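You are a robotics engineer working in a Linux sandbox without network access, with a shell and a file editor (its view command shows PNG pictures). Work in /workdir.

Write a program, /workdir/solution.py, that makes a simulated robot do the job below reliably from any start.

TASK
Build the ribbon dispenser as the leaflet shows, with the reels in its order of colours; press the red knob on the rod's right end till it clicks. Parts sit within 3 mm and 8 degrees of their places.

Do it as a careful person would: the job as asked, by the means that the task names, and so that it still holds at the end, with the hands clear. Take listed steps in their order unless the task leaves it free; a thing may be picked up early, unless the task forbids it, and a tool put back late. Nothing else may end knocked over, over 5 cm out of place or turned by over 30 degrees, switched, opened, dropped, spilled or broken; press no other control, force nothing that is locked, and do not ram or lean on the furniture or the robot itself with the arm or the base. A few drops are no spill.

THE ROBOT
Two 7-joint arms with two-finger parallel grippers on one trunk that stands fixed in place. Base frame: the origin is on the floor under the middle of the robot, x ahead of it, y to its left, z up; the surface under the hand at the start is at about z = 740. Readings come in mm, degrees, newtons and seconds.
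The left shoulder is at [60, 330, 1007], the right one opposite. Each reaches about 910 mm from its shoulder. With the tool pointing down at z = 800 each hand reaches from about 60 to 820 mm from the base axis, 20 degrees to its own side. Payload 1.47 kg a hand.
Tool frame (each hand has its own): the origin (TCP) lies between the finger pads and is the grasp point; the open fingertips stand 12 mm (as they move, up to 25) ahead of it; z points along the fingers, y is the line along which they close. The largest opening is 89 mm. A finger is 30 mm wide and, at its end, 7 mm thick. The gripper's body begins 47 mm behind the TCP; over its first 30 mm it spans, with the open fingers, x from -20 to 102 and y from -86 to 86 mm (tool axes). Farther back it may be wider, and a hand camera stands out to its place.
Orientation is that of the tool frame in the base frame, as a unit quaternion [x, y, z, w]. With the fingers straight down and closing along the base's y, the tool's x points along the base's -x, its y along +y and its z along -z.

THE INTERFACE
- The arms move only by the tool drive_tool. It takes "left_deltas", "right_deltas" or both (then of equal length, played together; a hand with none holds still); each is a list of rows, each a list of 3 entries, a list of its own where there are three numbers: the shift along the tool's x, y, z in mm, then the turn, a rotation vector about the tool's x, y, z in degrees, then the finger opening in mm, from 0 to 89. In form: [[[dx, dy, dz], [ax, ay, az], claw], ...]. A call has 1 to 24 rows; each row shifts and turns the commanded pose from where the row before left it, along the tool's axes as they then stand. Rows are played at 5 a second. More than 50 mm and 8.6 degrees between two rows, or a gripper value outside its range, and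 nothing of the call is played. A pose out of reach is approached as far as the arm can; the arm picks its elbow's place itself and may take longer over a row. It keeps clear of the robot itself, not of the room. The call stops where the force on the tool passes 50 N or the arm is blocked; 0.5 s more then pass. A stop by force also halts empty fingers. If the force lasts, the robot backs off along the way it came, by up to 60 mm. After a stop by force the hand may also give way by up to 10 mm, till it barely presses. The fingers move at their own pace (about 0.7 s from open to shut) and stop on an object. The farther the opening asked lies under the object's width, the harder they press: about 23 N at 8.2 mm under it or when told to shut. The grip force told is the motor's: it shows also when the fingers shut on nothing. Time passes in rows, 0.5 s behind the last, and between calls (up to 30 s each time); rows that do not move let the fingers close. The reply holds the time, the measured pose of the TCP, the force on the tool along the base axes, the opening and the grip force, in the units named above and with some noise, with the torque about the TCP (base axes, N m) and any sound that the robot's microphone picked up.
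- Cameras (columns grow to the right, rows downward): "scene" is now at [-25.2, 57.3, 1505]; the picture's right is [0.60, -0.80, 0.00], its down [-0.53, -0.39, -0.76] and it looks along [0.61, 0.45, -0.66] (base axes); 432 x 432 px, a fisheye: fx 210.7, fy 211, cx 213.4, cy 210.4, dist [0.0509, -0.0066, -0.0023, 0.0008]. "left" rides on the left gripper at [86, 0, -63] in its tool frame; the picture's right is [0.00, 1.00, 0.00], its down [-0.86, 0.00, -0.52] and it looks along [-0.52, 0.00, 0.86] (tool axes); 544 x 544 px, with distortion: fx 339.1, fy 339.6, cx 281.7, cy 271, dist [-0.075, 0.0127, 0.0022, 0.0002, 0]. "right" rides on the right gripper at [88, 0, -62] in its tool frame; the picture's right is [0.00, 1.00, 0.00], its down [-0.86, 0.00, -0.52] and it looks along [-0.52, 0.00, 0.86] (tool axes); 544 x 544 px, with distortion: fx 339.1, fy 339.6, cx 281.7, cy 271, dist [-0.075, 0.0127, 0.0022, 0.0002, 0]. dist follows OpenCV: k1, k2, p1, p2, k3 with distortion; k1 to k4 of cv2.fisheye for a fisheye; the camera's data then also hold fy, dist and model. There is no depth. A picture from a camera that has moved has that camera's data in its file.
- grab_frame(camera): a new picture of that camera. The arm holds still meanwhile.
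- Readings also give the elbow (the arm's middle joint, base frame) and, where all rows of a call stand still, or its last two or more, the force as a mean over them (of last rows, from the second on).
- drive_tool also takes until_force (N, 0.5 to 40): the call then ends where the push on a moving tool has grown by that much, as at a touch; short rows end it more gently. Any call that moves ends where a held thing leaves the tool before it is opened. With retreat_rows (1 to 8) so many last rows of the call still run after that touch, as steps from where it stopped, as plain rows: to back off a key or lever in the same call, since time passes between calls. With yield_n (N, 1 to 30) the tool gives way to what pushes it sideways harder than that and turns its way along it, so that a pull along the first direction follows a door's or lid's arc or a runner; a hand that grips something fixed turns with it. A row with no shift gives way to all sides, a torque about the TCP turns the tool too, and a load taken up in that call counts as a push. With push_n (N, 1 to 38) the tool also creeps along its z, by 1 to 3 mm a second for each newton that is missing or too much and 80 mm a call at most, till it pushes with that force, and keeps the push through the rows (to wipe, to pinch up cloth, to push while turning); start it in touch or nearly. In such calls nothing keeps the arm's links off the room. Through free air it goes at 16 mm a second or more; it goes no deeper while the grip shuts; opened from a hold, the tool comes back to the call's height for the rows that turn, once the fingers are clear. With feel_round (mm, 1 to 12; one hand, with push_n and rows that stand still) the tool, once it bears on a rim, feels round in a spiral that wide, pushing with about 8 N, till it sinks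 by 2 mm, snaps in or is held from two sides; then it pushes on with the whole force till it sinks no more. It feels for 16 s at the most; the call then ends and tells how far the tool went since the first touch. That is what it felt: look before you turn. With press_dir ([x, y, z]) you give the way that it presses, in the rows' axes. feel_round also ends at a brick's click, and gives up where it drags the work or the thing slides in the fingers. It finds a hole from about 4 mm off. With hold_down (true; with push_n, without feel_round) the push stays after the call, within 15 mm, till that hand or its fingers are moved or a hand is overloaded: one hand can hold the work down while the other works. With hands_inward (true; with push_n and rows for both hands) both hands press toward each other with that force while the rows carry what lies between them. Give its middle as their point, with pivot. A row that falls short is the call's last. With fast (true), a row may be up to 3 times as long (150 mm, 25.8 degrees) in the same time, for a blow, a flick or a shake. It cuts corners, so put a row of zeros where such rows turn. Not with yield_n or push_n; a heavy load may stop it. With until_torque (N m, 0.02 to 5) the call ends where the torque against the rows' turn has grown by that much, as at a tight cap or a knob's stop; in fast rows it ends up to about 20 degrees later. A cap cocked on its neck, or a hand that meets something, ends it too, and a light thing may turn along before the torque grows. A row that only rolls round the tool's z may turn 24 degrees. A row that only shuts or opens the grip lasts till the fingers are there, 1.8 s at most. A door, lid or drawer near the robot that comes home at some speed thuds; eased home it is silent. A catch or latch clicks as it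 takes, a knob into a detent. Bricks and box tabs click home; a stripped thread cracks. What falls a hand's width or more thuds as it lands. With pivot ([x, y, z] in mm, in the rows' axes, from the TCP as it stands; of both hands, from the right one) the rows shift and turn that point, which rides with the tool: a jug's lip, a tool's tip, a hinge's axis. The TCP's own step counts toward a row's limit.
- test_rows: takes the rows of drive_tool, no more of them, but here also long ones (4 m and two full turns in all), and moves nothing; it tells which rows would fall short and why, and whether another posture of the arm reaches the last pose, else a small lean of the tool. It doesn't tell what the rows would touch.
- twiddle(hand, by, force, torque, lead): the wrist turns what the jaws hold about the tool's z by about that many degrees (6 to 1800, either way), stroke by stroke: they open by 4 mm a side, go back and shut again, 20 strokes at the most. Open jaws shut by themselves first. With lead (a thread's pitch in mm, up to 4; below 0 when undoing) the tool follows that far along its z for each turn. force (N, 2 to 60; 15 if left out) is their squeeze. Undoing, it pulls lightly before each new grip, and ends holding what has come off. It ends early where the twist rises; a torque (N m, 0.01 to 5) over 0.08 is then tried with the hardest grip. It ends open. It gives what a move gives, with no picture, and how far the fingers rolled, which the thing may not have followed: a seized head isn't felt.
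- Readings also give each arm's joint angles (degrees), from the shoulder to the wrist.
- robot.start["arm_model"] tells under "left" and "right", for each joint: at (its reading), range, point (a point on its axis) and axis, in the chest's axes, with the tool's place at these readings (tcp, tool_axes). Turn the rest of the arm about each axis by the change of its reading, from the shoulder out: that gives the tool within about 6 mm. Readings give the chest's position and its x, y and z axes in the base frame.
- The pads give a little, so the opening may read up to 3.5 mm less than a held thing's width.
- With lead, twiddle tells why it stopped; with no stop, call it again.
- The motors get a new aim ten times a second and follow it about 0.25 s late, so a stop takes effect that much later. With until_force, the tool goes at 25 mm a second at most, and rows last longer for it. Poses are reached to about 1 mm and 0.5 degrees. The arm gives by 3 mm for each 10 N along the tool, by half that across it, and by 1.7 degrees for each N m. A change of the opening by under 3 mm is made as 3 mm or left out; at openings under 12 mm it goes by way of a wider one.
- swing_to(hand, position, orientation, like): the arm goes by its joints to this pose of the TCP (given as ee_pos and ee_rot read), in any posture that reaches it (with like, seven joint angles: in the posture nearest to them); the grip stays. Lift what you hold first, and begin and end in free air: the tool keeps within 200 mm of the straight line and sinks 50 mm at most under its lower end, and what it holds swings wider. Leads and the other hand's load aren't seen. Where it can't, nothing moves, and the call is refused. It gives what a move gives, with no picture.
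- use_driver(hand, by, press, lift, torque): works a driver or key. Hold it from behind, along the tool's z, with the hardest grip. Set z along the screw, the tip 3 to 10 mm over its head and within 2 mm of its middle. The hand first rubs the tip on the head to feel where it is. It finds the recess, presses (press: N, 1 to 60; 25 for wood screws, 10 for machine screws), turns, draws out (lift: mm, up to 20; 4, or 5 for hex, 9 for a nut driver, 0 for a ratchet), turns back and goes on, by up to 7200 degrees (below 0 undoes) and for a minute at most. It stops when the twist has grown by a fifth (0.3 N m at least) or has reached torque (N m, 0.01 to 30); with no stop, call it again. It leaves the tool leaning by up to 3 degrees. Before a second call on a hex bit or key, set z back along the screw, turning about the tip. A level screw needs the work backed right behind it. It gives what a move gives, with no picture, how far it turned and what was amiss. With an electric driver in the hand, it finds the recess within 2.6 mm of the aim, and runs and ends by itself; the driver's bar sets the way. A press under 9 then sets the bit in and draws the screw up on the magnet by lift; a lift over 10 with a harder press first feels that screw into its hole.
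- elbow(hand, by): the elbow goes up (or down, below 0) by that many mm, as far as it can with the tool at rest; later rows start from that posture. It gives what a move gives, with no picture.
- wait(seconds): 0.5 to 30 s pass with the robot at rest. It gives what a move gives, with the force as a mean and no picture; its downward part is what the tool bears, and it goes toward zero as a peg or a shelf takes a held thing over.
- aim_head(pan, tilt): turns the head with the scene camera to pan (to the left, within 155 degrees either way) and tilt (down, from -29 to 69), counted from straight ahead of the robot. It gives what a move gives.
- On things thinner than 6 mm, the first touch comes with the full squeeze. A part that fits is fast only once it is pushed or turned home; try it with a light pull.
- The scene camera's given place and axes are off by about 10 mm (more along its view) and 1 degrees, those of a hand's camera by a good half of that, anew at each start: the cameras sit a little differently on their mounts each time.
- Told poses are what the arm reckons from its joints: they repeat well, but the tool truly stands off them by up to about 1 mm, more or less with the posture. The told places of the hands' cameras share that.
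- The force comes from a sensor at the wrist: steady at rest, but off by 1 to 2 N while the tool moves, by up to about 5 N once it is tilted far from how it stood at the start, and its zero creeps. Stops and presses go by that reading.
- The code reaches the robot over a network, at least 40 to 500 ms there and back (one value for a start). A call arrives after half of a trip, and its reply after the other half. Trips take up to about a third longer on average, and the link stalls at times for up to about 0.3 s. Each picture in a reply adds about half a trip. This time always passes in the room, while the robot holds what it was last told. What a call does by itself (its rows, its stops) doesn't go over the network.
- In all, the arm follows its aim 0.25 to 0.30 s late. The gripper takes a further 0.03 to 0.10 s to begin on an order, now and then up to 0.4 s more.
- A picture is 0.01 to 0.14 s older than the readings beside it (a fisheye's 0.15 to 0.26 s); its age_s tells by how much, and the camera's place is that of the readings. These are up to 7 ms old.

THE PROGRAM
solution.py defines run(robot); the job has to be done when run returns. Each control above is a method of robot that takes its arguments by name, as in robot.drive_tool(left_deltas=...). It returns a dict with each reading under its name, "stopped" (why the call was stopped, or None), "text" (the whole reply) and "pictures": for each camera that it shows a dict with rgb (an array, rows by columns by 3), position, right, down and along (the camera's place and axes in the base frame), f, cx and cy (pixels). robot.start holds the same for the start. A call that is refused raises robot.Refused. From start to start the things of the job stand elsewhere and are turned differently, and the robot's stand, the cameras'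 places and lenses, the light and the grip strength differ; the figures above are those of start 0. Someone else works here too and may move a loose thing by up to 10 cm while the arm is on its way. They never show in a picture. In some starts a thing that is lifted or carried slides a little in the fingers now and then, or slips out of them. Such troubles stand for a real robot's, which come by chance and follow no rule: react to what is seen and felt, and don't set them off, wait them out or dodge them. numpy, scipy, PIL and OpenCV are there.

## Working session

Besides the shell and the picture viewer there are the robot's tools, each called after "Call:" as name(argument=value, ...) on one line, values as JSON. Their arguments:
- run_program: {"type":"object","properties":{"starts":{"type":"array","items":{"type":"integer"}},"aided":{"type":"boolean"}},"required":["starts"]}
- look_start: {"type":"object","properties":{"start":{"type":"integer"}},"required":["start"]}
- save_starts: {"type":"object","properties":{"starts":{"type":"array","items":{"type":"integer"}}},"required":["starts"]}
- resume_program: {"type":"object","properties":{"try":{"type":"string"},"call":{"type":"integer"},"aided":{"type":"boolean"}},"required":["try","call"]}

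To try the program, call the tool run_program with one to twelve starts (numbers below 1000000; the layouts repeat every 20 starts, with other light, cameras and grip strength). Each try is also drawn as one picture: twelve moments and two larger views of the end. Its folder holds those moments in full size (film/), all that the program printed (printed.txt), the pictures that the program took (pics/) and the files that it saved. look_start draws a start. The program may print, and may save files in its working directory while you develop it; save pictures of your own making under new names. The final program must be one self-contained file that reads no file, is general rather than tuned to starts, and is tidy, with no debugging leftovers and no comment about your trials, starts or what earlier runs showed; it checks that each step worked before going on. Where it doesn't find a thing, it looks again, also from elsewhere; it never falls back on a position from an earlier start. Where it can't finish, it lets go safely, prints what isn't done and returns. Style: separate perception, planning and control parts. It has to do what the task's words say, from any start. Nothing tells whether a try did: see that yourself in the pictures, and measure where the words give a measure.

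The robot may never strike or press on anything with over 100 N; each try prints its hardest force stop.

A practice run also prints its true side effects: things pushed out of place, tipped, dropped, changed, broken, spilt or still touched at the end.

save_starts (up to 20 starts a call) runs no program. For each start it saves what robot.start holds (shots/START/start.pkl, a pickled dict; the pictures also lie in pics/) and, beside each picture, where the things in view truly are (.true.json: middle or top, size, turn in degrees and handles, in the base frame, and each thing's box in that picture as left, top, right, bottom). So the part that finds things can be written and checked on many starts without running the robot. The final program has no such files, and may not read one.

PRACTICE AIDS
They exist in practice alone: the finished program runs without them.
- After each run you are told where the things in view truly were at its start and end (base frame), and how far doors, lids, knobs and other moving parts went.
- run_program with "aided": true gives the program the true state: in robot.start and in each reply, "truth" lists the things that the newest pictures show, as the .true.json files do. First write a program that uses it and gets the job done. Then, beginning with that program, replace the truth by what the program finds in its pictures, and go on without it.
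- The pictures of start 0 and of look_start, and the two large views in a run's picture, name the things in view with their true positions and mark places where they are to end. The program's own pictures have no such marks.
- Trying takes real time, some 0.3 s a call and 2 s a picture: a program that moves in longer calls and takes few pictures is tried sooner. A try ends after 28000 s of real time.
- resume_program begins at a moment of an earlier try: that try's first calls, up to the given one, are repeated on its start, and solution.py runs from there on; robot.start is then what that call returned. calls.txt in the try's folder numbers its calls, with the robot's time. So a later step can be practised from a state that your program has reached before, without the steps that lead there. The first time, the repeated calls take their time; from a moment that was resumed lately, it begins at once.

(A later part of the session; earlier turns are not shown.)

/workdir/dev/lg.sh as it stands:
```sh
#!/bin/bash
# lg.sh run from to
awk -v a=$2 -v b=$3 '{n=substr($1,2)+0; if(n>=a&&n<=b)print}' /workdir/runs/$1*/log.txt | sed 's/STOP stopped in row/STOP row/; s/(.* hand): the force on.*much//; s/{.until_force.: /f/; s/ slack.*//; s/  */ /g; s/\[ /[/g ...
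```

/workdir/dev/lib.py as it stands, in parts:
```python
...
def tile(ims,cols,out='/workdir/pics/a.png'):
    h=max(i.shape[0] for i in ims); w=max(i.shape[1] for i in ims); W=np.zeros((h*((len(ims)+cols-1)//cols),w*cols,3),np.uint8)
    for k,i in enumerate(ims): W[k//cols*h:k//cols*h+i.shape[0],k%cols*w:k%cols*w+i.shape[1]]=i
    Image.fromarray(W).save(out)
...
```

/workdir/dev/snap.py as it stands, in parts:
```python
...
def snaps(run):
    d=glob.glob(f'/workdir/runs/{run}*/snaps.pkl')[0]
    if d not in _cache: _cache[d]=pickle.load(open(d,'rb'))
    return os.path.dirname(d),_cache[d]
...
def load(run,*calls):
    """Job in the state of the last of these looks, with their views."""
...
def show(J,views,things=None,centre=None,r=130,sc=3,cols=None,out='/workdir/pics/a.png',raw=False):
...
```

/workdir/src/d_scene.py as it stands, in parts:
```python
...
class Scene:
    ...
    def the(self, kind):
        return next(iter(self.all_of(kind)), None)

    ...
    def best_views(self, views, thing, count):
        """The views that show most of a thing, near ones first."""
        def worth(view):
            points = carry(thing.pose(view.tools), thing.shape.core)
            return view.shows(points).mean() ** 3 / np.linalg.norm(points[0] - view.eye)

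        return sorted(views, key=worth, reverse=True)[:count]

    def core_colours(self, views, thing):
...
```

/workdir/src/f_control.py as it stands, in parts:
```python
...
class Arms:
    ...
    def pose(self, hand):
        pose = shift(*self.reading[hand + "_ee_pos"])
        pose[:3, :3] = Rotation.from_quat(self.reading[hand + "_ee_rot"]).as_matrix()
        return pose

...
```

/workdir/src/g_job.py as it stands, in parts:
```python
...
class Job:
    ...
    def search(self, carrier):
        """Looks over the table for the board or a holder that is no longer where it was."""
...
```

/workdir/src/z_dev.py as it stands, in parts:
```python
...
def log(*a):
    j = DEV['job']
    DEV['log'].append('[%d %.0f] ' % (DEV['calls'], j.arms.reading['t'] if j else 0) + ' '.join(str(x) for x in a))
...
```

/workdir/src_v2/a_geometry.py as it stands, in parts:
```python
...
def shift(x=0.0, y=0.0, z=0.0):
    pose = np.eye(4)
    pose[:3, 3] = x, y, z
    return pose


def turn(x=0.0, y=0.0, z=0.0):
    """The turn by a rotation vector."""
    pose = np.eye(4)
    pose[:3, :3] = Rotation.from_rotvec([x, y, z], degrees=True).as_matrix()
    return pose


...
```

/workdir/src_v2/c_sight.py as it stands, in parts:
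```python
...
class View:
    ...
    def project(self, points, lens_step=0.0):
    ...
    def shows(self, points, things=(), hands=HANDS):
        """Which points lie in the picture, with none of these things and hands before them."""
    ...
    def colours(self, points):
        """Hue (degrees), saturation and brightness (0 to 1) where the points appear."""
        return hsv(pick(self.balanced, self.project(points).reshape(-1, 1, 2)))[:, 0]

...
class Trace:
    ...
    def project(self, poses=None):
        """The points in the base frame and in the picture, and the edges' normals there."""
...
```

```bash
cd /workdir; dev/lg.sh 017_start29 300 345
```

```text
[300 487] l 5 f4.0} p [491.7 56.2 839.9] e [0.2 0. -0.1 -0. -0. -0.2] F [0.8 0.1 0.4] w 55.7 
[303 492] r 17 p [342.1 38.2 946.7] e [1.3 1. 0.8 0.2 -0.2 0.2] F [-0.55 0.45 -0.78] w 88.8 
[305 492] follow [304, 305] board True [476. 27.4 740.4] yaw -97.9 moved [-0.36 -0.37 0.04] agree 0.78
[305 492] gauge [304, 305] reel True [0.29 0.03 0.32 0. -0.14 -0.12] agree 0.38 0.88
[306 494] l 2 f4.0} p [490.6 56.6 839.6] e [-0.5 -0.5 -0.5 -0. -0.2 -0.1] F [0.7 0.1 0.3] w 55.7 
[307 498] l 18 f4.0} p [491.2 57.2 789.1] e [0.1 -0.1 3. -0.1 -0.1 -0.1] F [0.1 0.3 1.1] w 55.7 STOP row 18 (left hand): the force on the tool changed by as muc
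[308 498] follow [308] board True [476.2 27. 740.4] yaw -97.9 moved [0.32 0.28 0.01] agree 0.76
[309 500] l 3 p [491.3 57.2 789.1] e [0.1 -0. 0. -0. -0. -0. ] F [0.53 0.16 0.55] w 66.1 
[310 502] l 6 p [491.3 57.4 839.3] e [0.1 0.3 0.2 0.1 -0.1 -0.2] F [0.6 0. 0.3] w 66.1 
[311 502] follow [311] board True [476.5 27. 740.4] yaw -97.9 moved [0. 0.26 -0. ] agree 0.75
[311 502] sees [311] reel True [-0.16 -0.35 -0.26 0. -0.09 0.1 ] agree 0.44
[311 502] == lower_in reel real 666 cpu 64
[311 502] grasp left reel cost 2.4 way [0. 0. 0.] hold [0. 0. 0.]
[313 508] l 15 p [508.3 164.8 858.6] e [0.5 -0.3 -0.4 0.4 0.1 0.2] F [0.59 -0.04 0.45] w 88.8 
[314 508] follow [314] reel holder True [403. 191.7 740.4] yaw 165.9 moved [0.11 -0.34 -0.1 ] agree 0.79
[314 508] sees [314] reel True [-0.28 0.07 0.06 -0. 0.24 -0.07] agree 0.93
[315 510] l 5 p [507.6 164.8 830.8] e [-0.2 -0.4 -0.1 -0.2 -0.2 -0.1] F [0.7 0. 0.5] w 70.0 
[316 510] follow [316] reel holder True [402.4 191.3 740.4] yaw 166.0 moved [0.54 0.46 0.1 ] agree 0.87
[316 510] sees [316] reel True [-0.55 -0.01 0.06 0. 0.25 -0.02] agree 0.90
[317 513] l 5 f4.0} p [508. 165.3 792.3] e [0.4 0.2 0.2 -0.2 -0.2 0.2] F [0.6 0. 0.4] w 70.0 
[318 513] follow [318] reel holder True [402.6 191.6 740.4] yaw 165.9 moved [-0.12 -0.33 -0.1 ] agree 0.82
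[318 513] sees [318] reel True [-0.57 0.01 0.17 0. 0.26 0.02] agree 0.85
[319 514] l 2 f4.0} p [507.8 165.2 788.9] e [-0. 0.1 -0.3 0.3 0.3 0. ] F [0.7 0.1 0.5] w 70.0 
[320 516] l 3 p [507.9 165. 789.4] e [0.1 -0.2 0.4 0.1 0.2 0.1] F [0.64 0.02 0.65] w 55.7 
[321 518] l 10 p [508.1 164.8 796.6] e [0.2 -0.3 -0.7 0. 0.1 0. ] F [0.58 0. 0.04] w 55.7 
[322 521] l 10 p [507.9 165. 810.5] e [-0.1 0.1 -0.3 -0. -0.1 -0.1] F [0.59 0.05 0.17] w 55.7 
[323 522] SLIPPED left [508. 165. 827.] None
[323 522] == recover reel real 688 cpu 66
[324 523] l 3 p [508.7 165.2 830.6] e [0.8 0.2 -46. -0.1 0.1 0.1] F [0.1 0.1 1.8] w 0.0 STOP row 1 (left hand): the held thing left the tool; the comman
[325 527] r 16 p [369.1 -420.5 980.6] e [-0.9 -0.5 0.2 -0.2 -0. 0.2] F [0. 0.1 0. ] w 88.8 
[328 531] l 10 p [521.3 128.5 922.5] e [0.4 -0. -0.1 0.2 -0.1 -0.2] F [0.58 0.11 0.44] w 88.8 
[332 535] l 11 p [477.8 139.9 922.5] e [0. -0.4 -0.1 0.1 0. 0.1] F [0.66 0.16 0.4 ] w 88.8 
[334 537] l 9 p [370.2 420.2 980.2] e [0.2 0.2 -0.2 0. 0.2 -0.1] F [0.8 -0.1 0.4] w 88.8 
[337 542] r 18 p [506.5 172.7 926.8] e [-0.3 0.8 0.2 -0. 0.1 -0.1] F [-0.11 0.62 0.53] w 88.8 
[341 547] r 14 p [444.8 178.2 916.1] e [-0.4 -0.5 0.7 -0.1 0.3 -0.1] F [-0.05 0.14 0.12] w 88.8 
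[342 547] end real 713 cpu 69
```

```bash
cd /workdir; dev/lg.sh 017_start27 408 470 | cut -c1-150; cat > dev/q.py <<'E'
exec(open('/workdir/dev/snap.py').read())
ims=[]
J,v=load('017_start27',420); show(J,v,sc=1,r=272,raw=True)
E
python3 dev/q.py
```

```text
[408 640] l 4 f3} p [481.4 87.3 795.6] e [-0. 0.1 0.3 -0.1 -0.3 -0.1] F [-0.1 0.4 0. ] w 21.6 
[409 642] l 3 p [481.4 87.3 795.6] e [-0. 0. 0.1 0.1 0.3 -0. ] F [0.12 0.27 0.2 ] w 36.4 
[410 644] l 6 p [481.3 87.1 845.7] e [-0.1 0.3 0.1 0.3 -0.1 -0. ] F [0.3 0.3 0. ] w 36.4 
[411 644] follow [411] board True [470.7 -12.8 740. ] yaw -90.2 moved [0.06 -0.15 -0.03] agree 0.62
[411 644] sees [411] rod True [-1. -0.18 -0.24 0. 0.05 0.01] agree 0.39
[411 644] == set_knob real 908 cpu 91
[411 644] grasp right knob cost 60.8 way [-15. 0. 0.] hold [0. 0. 180.]
[411 644] route right short inf
[412 648] l 11 p [369.7 419.9 980.4] e [-0.3 -0.1 0.4 -0. 0. -0.2] F [0.2 0.3 0.1] w 36.4 
[413 649] elbow left [-54. 407. 1271.] [-48. 358. 1283.] [6. -32. -19. 142. -11. 68. 130.] [-0.1 -0. 0. ]
[415 658] r 39 p [322.8 -12.4 844.9] e [-0.1 0. 0. -0.1 0.1 0. ] F [0. -0.02 -0.63] w 88.8 
[416 658] follow [416] rod holder True [303.2 -4.4 740. ] yaw -88.5 moved [0.38 -0.68 -0.57] agree 0.57
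[416 658] sees [416] knob True [0.5 1.43 -0.04 0. 0.12 0.28] agree 0.76
[416 658] bore 416 False
[417 661] r 7 p [311.7 -13.2 801.7] e [-0.3 -0. 0.1 -0.1 0. 0.2] F [-0.1 -0.1 -0.4] w 28.4 
[418 661] follow [418] rod holder True [303.2 -4.3 740. ] yaw -88.4 moved [-0.09 -0.02 0.1 ] agree 0.45
[418 661] sees [418] knob True [0.34 1.36 -0.07 0. -0.14 1.18] agree 0.59
[419 663] r 4 f4.0} p [306.3 -12.8 780.1] e [0. -0.3 -0. -0. -0.3 0.1] F [0.1 -0.2 -0.5] w 28.4 
[420 663] follow [420] rod holder False [303.2 -4.3 740. ] yaw -88.4 moved [0. 0. 0.] agree 0.10
[421 665] r 4 p [324.1 -12.5 845.1] e [0.5 0. 0.3 0. 0. -0.1] F [-0.1 -0.3 -0.8] w 28.4 
[421 665] == search rod holder real 938 cpu 92
[422 666] l 2 p [369.6 419.9 980.4] e [-0.4 -0.1 0.4 0. 0. 0. ] F [0.4 0.1 0.1] w 36.4 
[425 676] r 42 p [260.8 -26.9 1020.9] e [-0.6 -0.1 0.3 -0.1 0.1 -0.1] F [-0.2 -0.29 -0.67] w 88.4 
[426 676] find rod holder True [301.9 -4.3 740. ] yaw -88.2
[426 676] follow [426] rod holder True [300.7 -4.4 740. ] yaw -88.1 moved [0.12 -1.13 0.06] agree 0.76
[426 676] grasp right knob cost 61.0 way [-15. 0. 0.] hold [0. 0. 180.]
[429 688] r 42 p [320.1 -13.5 844.6] e [0.2 -0.4 -0.3 0.1 0.1 -0.3] F [-0.09 -0.03 -0.69] w 88.4 
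[430 688] follow [430] rod holder True [299.3 -4.7 740. ] yaw -88.2 moved [0.25 -1.41 -0.03] agree 0.49
[430 688] sees [430] knob False [0.09 -0.03 0.01 0. -0.33 0.91] agree 0.10
[431 689] r 2 p [320.2 -13.3 844.8] e [0.3 -0.2 -0.1 0.1 0.1 -0.3] F [-0.3 -0.3 -0.3] w 88.4 
[431 689] == search rod holder real 973 cpu 94
[432 690] l 2 p [369.8 420. 979.3] e [-0.2 0. -0.7 0. 0. 0. ] F [0. 0.2 0.1] w 36.4 
[435 700] r 42 p [256.7 -26.6 1020.9] e [-1. 0.9 0.3 -0. -0.2 0.3] F [-0.11 -0.21 -0.63] w 88.4 
[436 700] find rod holder True [301.5 -4.7 740. ] yaw -88.2
[436 700] follow [436] rod holder True [301.2 -4.8 740. ] yaw -88.2 moved [0.09 -0.28 0.09] agree 0.77
[436 700] grasp right knob cost 60.9 way [-15. 0. 0.] hold [0. 0. 180.]
[439 712] r 42 p [320. -13.1 844.4] e [-0.4 0.2 -0.5 -0. 0.2 0. ] F [-0.21 -0.14 -0.68] w 88.4 
[440 712] follow [440] rod holder True [299.7 -4.6 740. ] yaw -88.3 moved [-0.23 -1.45 -0.16] agree 0.48
[440 712] sees [440] knob False [0.17 0.02 -0.01 -0. -0.06 0.33] agree 0.06
[441 713] r 2 p [320.2 -13.1 845.7] e [-0.2 0.2 0.8 -0. 0.2 0. ] F [-0.3 -0.2 -0.6] w 88.4 
[441 713] == search rod holder real 1008 cpu 96
[442 714] l 2 p [370.7 419.9 980.3] e [0.7 -0.1 0.3 -0. 0. -0. ] F [0.1 0.3 0.2] w 36.4 
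[445 724] r 42 p [258.7 -27.8 1020.6] e [0.6 -0.5 0. -0.1 -0.2 0.2] F [-0.26 -0.18 -0.66] w 88.4 
[446 724] find rod holder True [301.5 -4.9 740. ] yaw -88.1
[446 724] follow [446] rod holder True [301.2 -5. 740. ] yaw -88.2 moved [0.12 -0.27 -0.04] agree 0.77
[446 724] grasp right knob cost 60.7 way [-15. 0. 0.] hold [0. 0. 180.]
[449 736] r 42 p [319.7 -13.4 844.9] e [-0.8 -0.2 0. -0.2 0.1 -0. ] F [-0.2 -0.25 -0.71] w 88.4 
[450 736] follow [450] rod holder True [299.5 -4.4 740. ] yaw -88.3 moved [-0.61 -1.64 -0.09] agree 0.47
[450 736] sees [450] knob False [-0.09 0. 0.01 -0. -0.16 0.16] agree 0.05
[451 737] r 2 p [320.8 -13.4 845. ] e [0.3 -0.2 0.1 -0.2 0.1 -0. ] F [-0.2 -0.3 -0.6] w 88.4 
[451 737] == search rod holder real 1040 cpu 98
[452 738] l 2 p [369.6 419.7 979.3] e [-0.4 -0.3 -0.7 0. 0. 0. ] F [0. 0.2 0.2] w 36.4 
[455 748] r 42 p [257.2 -27.8 1019.9] e [-0.7 -0.6 -0.7 -0.2 -0.3 -0. ] F [-0.11 -0.28 -0.47] w 88.4 
[456 748] find rod holder True [301.9 -4.6 740. ] yaw -88.3
[456 748] follow [456] rod holder True [301.5 -4.7 740. ] yaw -88.2 moved [0.08 -0.41 0.11] agree 0.78
[456 748] grasp right knob cost 60.9 way [-15. 0. 0.] hold [0. 0. 180.]
[459 760] r 42 p [320.6 -13.1 844.8] e [-0. 0. -0.1 -0.2 -0. 0. ] F [-0.11 -0.03 -0.64] w 88.4 
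[460 760] follow [460] rod holder True [299.7 -4.4 740. ] yaw -88.3 moved [-0.33 -1.75 -0.13] agree 0.52
[460 760] sees [460] knob False [0.26 -0.12 0. 0. -0.17 0.05] agree 0.08
[461 761] r 2 p [320.5 -13.1 845. ] e [-0.1 0. 0.1 0.2 -0.1 -0.2] F [-0.3 -0.3 -0.7] w 88.4 
[461 761] == search rod holder real 1069 cpu 99
[462 762] l 2 p [370.6 419.7 980.4] e [0.6 -0.3 0.4 0. 0. 0. ] F [0.1 0.3 0.2] w 36.4 
[465 772] r 42 p [258.5 -26.6 1020.8] e [0.4 0.5 0.2 -0.1 0.2 0.3] F [-0.22 -0.18 -0.67] w 88.4 
[466 772] find rod holder True [301.7 -4.8 740. ] yaw -88.2
[466 772] follow [466] rod holder True [301.5 -4.9 740. ] yaw -88.2 moved [0.15 -0.26 0.03] agree 0.77
[466 772] end real 1084 cpu 101
```

View /workdir/pics/a.png

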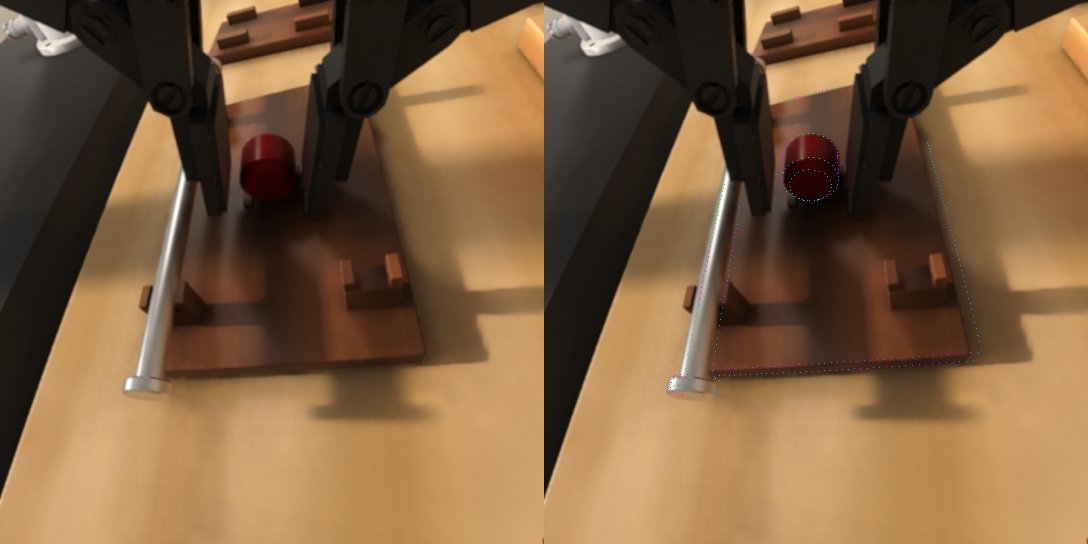

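```bash
cd /workdir; cat > dev/slides.py <<'E'
import re,glob,sys,numpy as np
for f in sorted(glob.glob('/workdir/runs/%s*/log.txt'%sys.argv[1])):
    out=[];n=0;prev=None
    for l in open(f):
        if '== ' in l and l.split('== ')[1].split()[0] in('lower_in','thread_rod','set_knob','set_board'): n+=1;prev=None
        m=re.search(r'gauge \[.*?\] (\w+) (\w+) \[(.*?)\]',l)
        if m:
            v=np.array(m[3].split(),float)
            if prev is not None: out.append('%d:again'%n)
            if m[2]=='False' or np.abs(v[:3]).max()>2 or np.abs(v[3:]).max()>2.5: out.append('%d:%s%s%s'%(n,m[1],'' if m[2]=='True' else '!',v.round().astype(int).tolist()))
            prev=v
        if 'SLIPPED' in l: out.append('%d:SLIP'%n)
        if '== search' in l: out.append('%d:search %s'%(n,l.split()[4]))
    print(f.split('/')[-2],n,' '.join(out).replace(', ',','))
E
python3 dev/slides.py 01
```

```text
010_start0 13 5:divider[0,1,-2,0,0,0] 7:divider[0,0,0,-3,0,0] 7:again 7:divider[0,0,1,-3,0,0] 7:again 7:again
010_start1 14 4:search plate 4:again 5:divider[0,-1,-2,0,0,0] 9:again 9:again 11:again 13:again 14:search board
010_start2 3 1:search board
010_start3 13 1:search board
011_start4 13 4:search plate 4:again 5:again 13:rod[0,0,-2,0,1,0] 13:again 13:knob![0,0,0,0,0,0] 13:again 13:knob![0,0,0,0,0,0] 13:again 13:again 13:again 13:again 13:again 13:again
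011_start5 3 2:again 2:cheek[0,3,-11,6,0,0] 3:SLIP
011_start6 1 1:SLIP
011_start7 13 3:again 4:search plate 5:search plate 7:again 7:again 7:again 7:again 7:again 13:rod[2,0,-1,0,0,0]
015_start22 9 
015_start25 11 1:SLIP 1:search board 6:divider[0,-2,-5,-2,0,0]
015_start26 8 5:divider[0,0,2,-1,0,0]
015_start28 15 4:again
017_start20 15 5:divider[0,-1,-2,0,0,0] 6:divider[0,-2,-13,-2,0,0] 6:again 6:divider[0,-1,-17,-2,0,0]
017_start21 15 
017_start22 15 
017_start23 15 1:search board
017_start24 15 
017_start25 15 5:divider[0,-3,-12,-4,0,0]
017_start26 15 
017_start27 14 5:divider[0,0,-2,-1,0,0] 7:divider[0,-1,-6,-2,0,0] 7:again 7:divider[0,-1,-10,-1,0,0] 14:search rod 14:search rod 14:search rod 14:search rod 14:search rod
017_start29 11 1:SLIP 1:search board 11:SLIP
017_start30 15 
017_start31 15 4:divider[0,-7,-11,-9,0,0] 13:rod[0,0,-2,0,1,0]
017_start32 15 
```

```bash
cd /workdir; n=$(grep -n "== lower_in" runs/017_start20/log.txt | sed -n 5p | sed 's/.*:\[\([0-9]*\).*/\1/'); dev/lg.sh 017_start20 $((n+6)) $((n+42)) | grep -v follow | cut -c1-125; n=$(grep -n "== lower_in" runs/017_start25/log.txt | sed -n 4p | sed 's/.*:\[\([0-9]*\).*/\1/'); dev/lg.sh 017_start25 $((n+7)) $((n+22)) | grep -v follow| cut -c1-125
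```

```text
[183 318] r 4 f4.0} p [428.7 -81.2 801.3] e [-0. -0.1 -0.2 0. -0. -0. ] F [-0.3 -0.2 -0.1] w 24.4 
[184 318] sees [184] divider True [0.09 0.04 -0.01 -0.01 0.08 -0.34] agree 0.66
[185 319] r 2 f4.0} p [429. -81.1 798.1] e [0.3 -0.3 -0.4 0. -0.1 -0.2] F [-0.3 -0.1 0. ] w 24.4 
[186 321] r 3 p [429. -81. 798.3] e [0.1 -0. 0.1 0. -0. -0.1] F [-0.27 -0.06 0.05] w 5.9 
[187 324] r 10 p [429. -80.6 806.2] e [0. 0.4 -0.1 0. -0. -0. ] F [-0.24 -0.14 -0.25] w 5.9 
[188 327] r 10 p [428.6 -80.8 820.3] e [-0.4 -0.1 0.1 0. -0. -0. ] F [-0.28 -0.15 -0.22] w 5.9 
[189 328] r 3 p [428.5 -80.9 836.4] e [-0.2 -0.1 0.1 0. -0. -0. ] F [-0.2 -0.1 -0.3] w 5.9 
[191 334] r 19 p [453.2 152.1 862.9] e [1.4 -0.2 0.4 -0. -0.1 0.3] F [-0.02 0.05 -0.09] w 5.9 
[192 336] r 5 f4.0} p [452.7 151.6 844.7] e [0.9 -0.7 0.2 -0. -0.1 -0.2] F [-0.2 -0.2 -0.2] w 5.9 
[195 338] l 4 p [407.1 270.1 909.2] e [-0.3 -0.1 -0.2 -0. 0.4 -0.2] F [0.62 -0.53 -0.34] w 88.5 
[197 338] gauge [196, 197] divider True [-0.09 -2.16 -12.74 -2.46 -0.12 0.26] agree 0.35 0.43
[198 342] r 4 f4.0} p [451.4 151.1 857.4] e [-0.3 -0.2 0.3 0.3 0.1 0.1] F [-0.3 -0.2 -0.4] w 5.9 
[199 345] r 17 f4.0} p [451.6 151.4 824.9] e [-0.1 0.1 16.8 0.3 -0. 0.1] F [-0.7 -0.1 0.1] w 5.9 STOP row 13 (right hand): th
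[200 348] r 9 p [451.4 151.4 877.3] e [-0.3 0.1 0.2 -0.3 0.3 0.1] F [-0.5 -0.1 -0.3] w 5.9 
[202 350] r 3 p [451.2 151.7 874.6] e [-0.3 0.1 -0.2 -0.1 0.1 -0.1] F [-0.16 -0.12 -0.23] w 5.9 
[203 351] r 5 f4.0} p [451.7 152. 856.9] e [0.2 0.4 0.1 -0.1 0. -0.1] F [-0.2 -0.3 -0.3] w 5.9 
[206 354] l 3 p [405. 277.2 942.6] e [-0.5 0. -0.3 -0.2 -0.1 -0.1] F [-0.15 -0.22 0.28] w 88.5 
[207 356] elbow left [-15. 233. 1278.] [-23. 278. 1288.] [157. 29. -163. 150. 38. 58. 82.] [0.1 0.1 -0.1]
[209 356] gauge [208, 209] divider True [-0.08 -1.14 -16.59 -1.72 0.09 0.06] agree 0.79 0.70
[210 358] r 2 f4.0} p [451.3 151.4 861.2] e [0.6 -0.6 0.1 -0.1 -0.2 0. ] F [-0.4 -0.1 -0.3] w 5.9 
[211 362] r 17 f4.0} p [450.7 151.7 815.9] e [-0. -0.3 3.8 -0.1 -0.2 0. ] F [-0.4 0. 0.1] w 5.9 STOP row 17 (right hand): the
[213 364] r 3 p [450.7 151.7 815.9] e [-0. -0.1 -0. -0. -0.2 0. ] F [-0.35 -0.14 -0.12] w 17.9 
[214 366] r 6 p [449. 151.6 866.1] e [0. -0.2 0.2 -0. 0.1 0. ] F [-0.2 -0.2 -0.2] w 17.9 
[215 366] sees [215] divider True [0.08 0.08 0.11 -0.1 0.43 -0.15] agree 0.76
[215 366] == lower_in divider real 498 cpu 40
[215 366] grasp right divider cost 0.5 way [0. 0. 0.] hold [0. 0. -90.]
[217 371] r 15 p [506.6 -87.3 869. ] e [0.6 0. 0.3 -0.1 -0.2 0. ] F [-0.15 -0.15 0.05] w 88.8 
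[218 371] sees [218] divider True [-0.18 0.05 -0.01 -0.05 0.03 0.08] agree 0.79
[219 374] r 7 p [504.8 -87.3 828.4] e [0.4 -0.1 -0.4 0.1 0. -0.1] F [-0.4 -0.2 0.1] w 24.4 
[138 217] sees [138] divider True [0.23 -0. 0.04 -0.01 -0.27 -0.46] agree 0.73
[139 218] r 2 f4.0} p [440. -161.7 798.5] e [-0. 0.3 -0.2 -0.1 -0.1 -0.1] F [-0.1 0.3 0.6] w 23.6 
[140 220] r 3 p [440. -161.7 798.6] e [-0. 0.1 0. -0. -0. -0. ] F [-0.06 0.26 0.53] w 6.0 
[141 222] r 10 p [440.1 -162.5 806.3] e [0.1 -0.8 -0.3 -0. -0. -0. ] F [0.03 0.39 0.49] w 6.0 
[142 225] r 10 p [440. -162.2 820.4] e [-0.1 0.1 0. -0. -0. -0. ] F [-0.03 0.4 0.46] w 6.0 
[143 226] r 3 p [440. -162.1 836.1] e [-0. 0.1 -0.3 -0. -0. -0. ] F [-0.1 0.5 0.3] w 6.0 
[145 232] r 20 p [505.5 86.3 861.6] e [-0.4 1. -1.1 -0.3 -0.1 -0.2] F [-0.07 0.44 0.41] w 6.0 
[146 233] r 5 f4.0} p [506.3 85.2 844.4] e [0.4 -0.1 -0.3 0.2 0. 0.2] F [0.1 0.4 0.6] w 6.0 
[149 236] l 3 p [457.3 210.3 943. ] e [-0. 0.1 -0. 0.4 0. 0.1] F [-0.84 -0.43 0.32] w 88.4 
[151 236] gauge [150, 151] divider True [0.07 -2.52 -12.26 -3.7 0.13 -0.18] agree 0.68 0.71
[152 238] r 4 f4.0} p [504.3 85.3 856.6] e [0.1 0.2 -0.3 -0.3 0.2 -0. ] F [0.1 0.3 0.5] w 6.0 
[153 241] r 17 f4.0} p [505.3 85.5 819.8] e [1.1 0.4 11.9 -0.2 0.2 -0. ] F [0.1 0.8 1.1] w 6.0 STOP row 14 (right hand): the 
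```

```bash
cd /workdir; cat > dev/q.py <<'E'
exec(open('/workdir/dev/snap.py').read())
ims=[]
for run in ('017_start29','017_start24','017_start26'):
    d,D=snaps(run); ns=[v['n'] for s in D['snaps'] for v in s['views']]
    J,vs=load(run,*ns[:14]); S=J.scene
    for kind in ('rod','reel'):
        p=S.the(kind); v=S.best_views(vs,p,1)[0]
        c=np.clip(v.project(p.pose()[None,:3,3])[0],120,424).astype(int)
        ims.append(cv2.resize(v.balanced[c[1]-120:c[1]+120,c[0]-120:c[0]+120],None,fx=1.6,fy=1.6,interpolation=cv2.INTER_CUBIC)[::-1,::-1])
    for kind in ('rod','bar','divider','cheek','knob','board'):
        c=S.core_colours(vs[:10],S.the(kind)); print(run,kind,*[np.percentile(c[:,i],[15,50,85]).round(2) for i in range(3)])
    pts=np.array([[x,y,740.] for x in range(300,700,10) for y in range(-100,300,10)]); c=np.vstack([v.colours(pts[v.shows(pts,S.things)]) for v in vs[:10]]); print(run,'table',*[np.percentile(c[:,i],[15,50,85]).round(2) for i in range(3)])
tile(ims[0::2]+ims[1::2],3)
E
python3 dev/q.py
```

```text
017_start29 rod [27.47 28.64 30.  ] [0.47 0.55 0.6 ] [0.53 0.62 0.73]
017_start29 bar [  8.57  18.75 258.  ] [0.03 0.08 0.13] [0.58 0.63 0.73]
017_start29 divider [28.24 31.58 35.29] [0.1  0.15 0.19] [0.35 0.5  0.75]
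017_start29 cheek [178.97 181.22 182.73] [0.71 0.79 0.83] [0.23 0.35 0.47]
017_start29 knob [  0.51 358.5  359.27] [0.87 0.9  0.92] [0.45 0.58 0.72]
017_start29 board [28.28 30.   31.58] [0.46 0.51 0.57] [0.45 0.62 0.72]
017_start29 table [30.91 32.38 33.82] [0.38 0.45 0.5 ] [0.53 0.62 0.73]
017_start24 rod [26.84 27.95 28.89] [0.47 0.54 0.59] [0.51 0.6  0.71]
017_start24 bar [ 17.14 258.   336.  ] [0.02 0.05 0.09] [0.6  0.82 0.94]
017_start24 divider [30. 40. 50.] [0.07 0.11 0.15] [0.28 0.37 0.67]
017_start24 cheek [180.   183.64 186.43] [0.52 0.72 0.81] [0.21 0.28 0.44]
017_start24 knob [354.67 358.33 359.13] [0.88 0.91 0.93] [0.42 0.57 0.71]
017_start24 board [27.95 30.57 32.65] [0.42 0.47 0.55] [0.43 0.62 0.72]
017_start24 table [29.27 32.09 33.42] [0.35 0.44 0.49] [0.5  0.64 0.74]
017_start26 rod [27.95 29.03 30.  ] [0.49 0.54 0.58] [0.53 0.64 0.72]
017_start26 bar [ 12.    33.75 280.  ] [0.02 0.05 0.09] [0.55 0.71 0.92]
017_start26 divider [28.63 33.33 38.82] [0.13 0.18 0.22] [0.34 0.47 0.62]
017_start26 cheek [178.03 180.   182.12] [0.81 0.85 0.88] [0.21 0.3  0.39]
017_start26 knob [357.68 358.5  359.08] [0.85 0.9  0.92] [0.46 0.62 0.7 ]
017_start26 board [29.11 31.   32.94] [0.45 0.5  0.56] [0.46 0.6  0.71]
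017_start26 table [30.86 32.66 34.03] [0.37 0.44 0.5 ] [0.48 0.63 0.74]
```

View /workdir/pics/a.png

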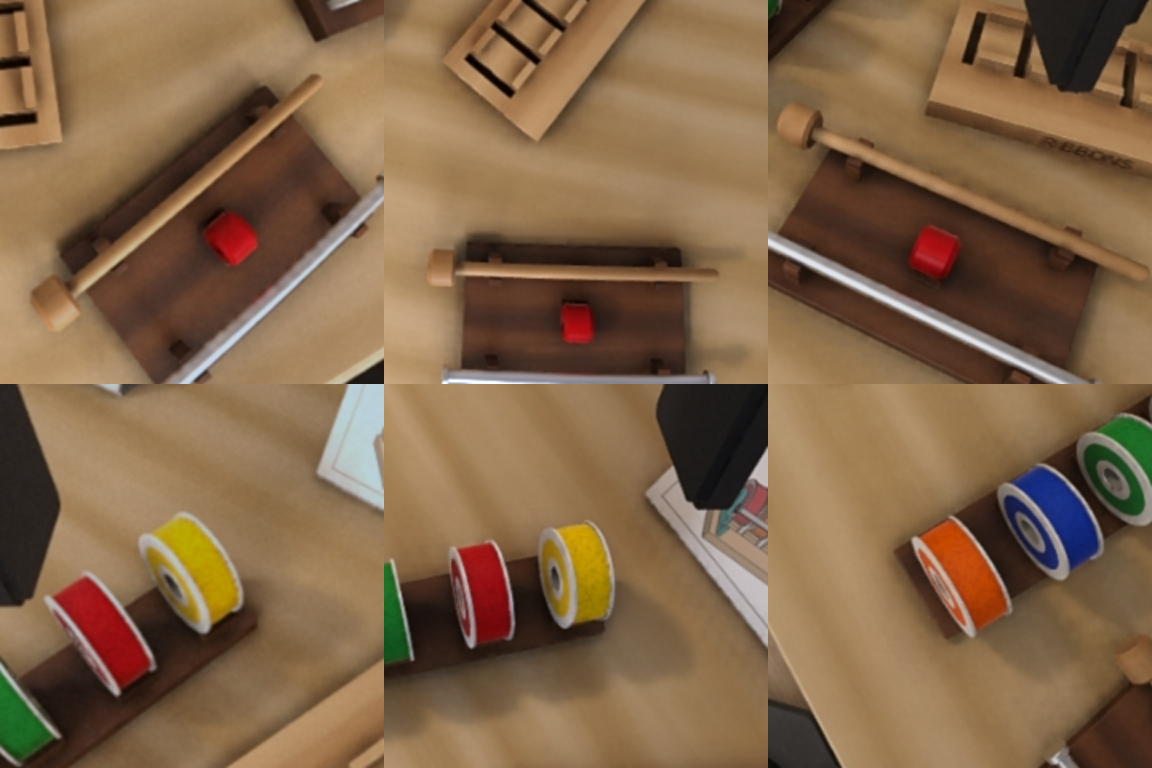

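```bash
cd /workdir; cat > dev/q.py <<'E'
exec(open('/workdir/dev/snap.py').read())
import json
seen={}
for f in glob.glob('/workdir/shots/*/pics/*.true.json'):
    d=json.load(open(f))
    for t in (d if isinstance(d,list) else d.get('things',d.get('truth',[]))):
        if 'holder' in t['name']: seen.setdefault(t['name'],set()).add(str(t.get('size')))
print(seen)
J,v=load('017_start27',416,418,426,430)
S=J.scene; h=S.the('rod holder'); g=[h]+S.load(h)
h.link.pose=shift(300.6,-4.4,0)@turn(z=-88.2)
for p in S.load(h): p.link.pose=p.link.mean; print(p.kind,p.link.pose[:3,3])
show(J,v,things=g,sc=2,r=150,centre=[300,0,750])
E
python3 dev/q.py
```

```text
{'reel holder': {'[256.0, 56.0, 15.0]'}, 'upright holder': {'[224.0, 64.0, 14.0]'}, 'rod holder': {'[150.0, 90.0, 25.0]'}}
knob [-0.21 -4.27 19.12]
bar [  0. -32.  24.]
```

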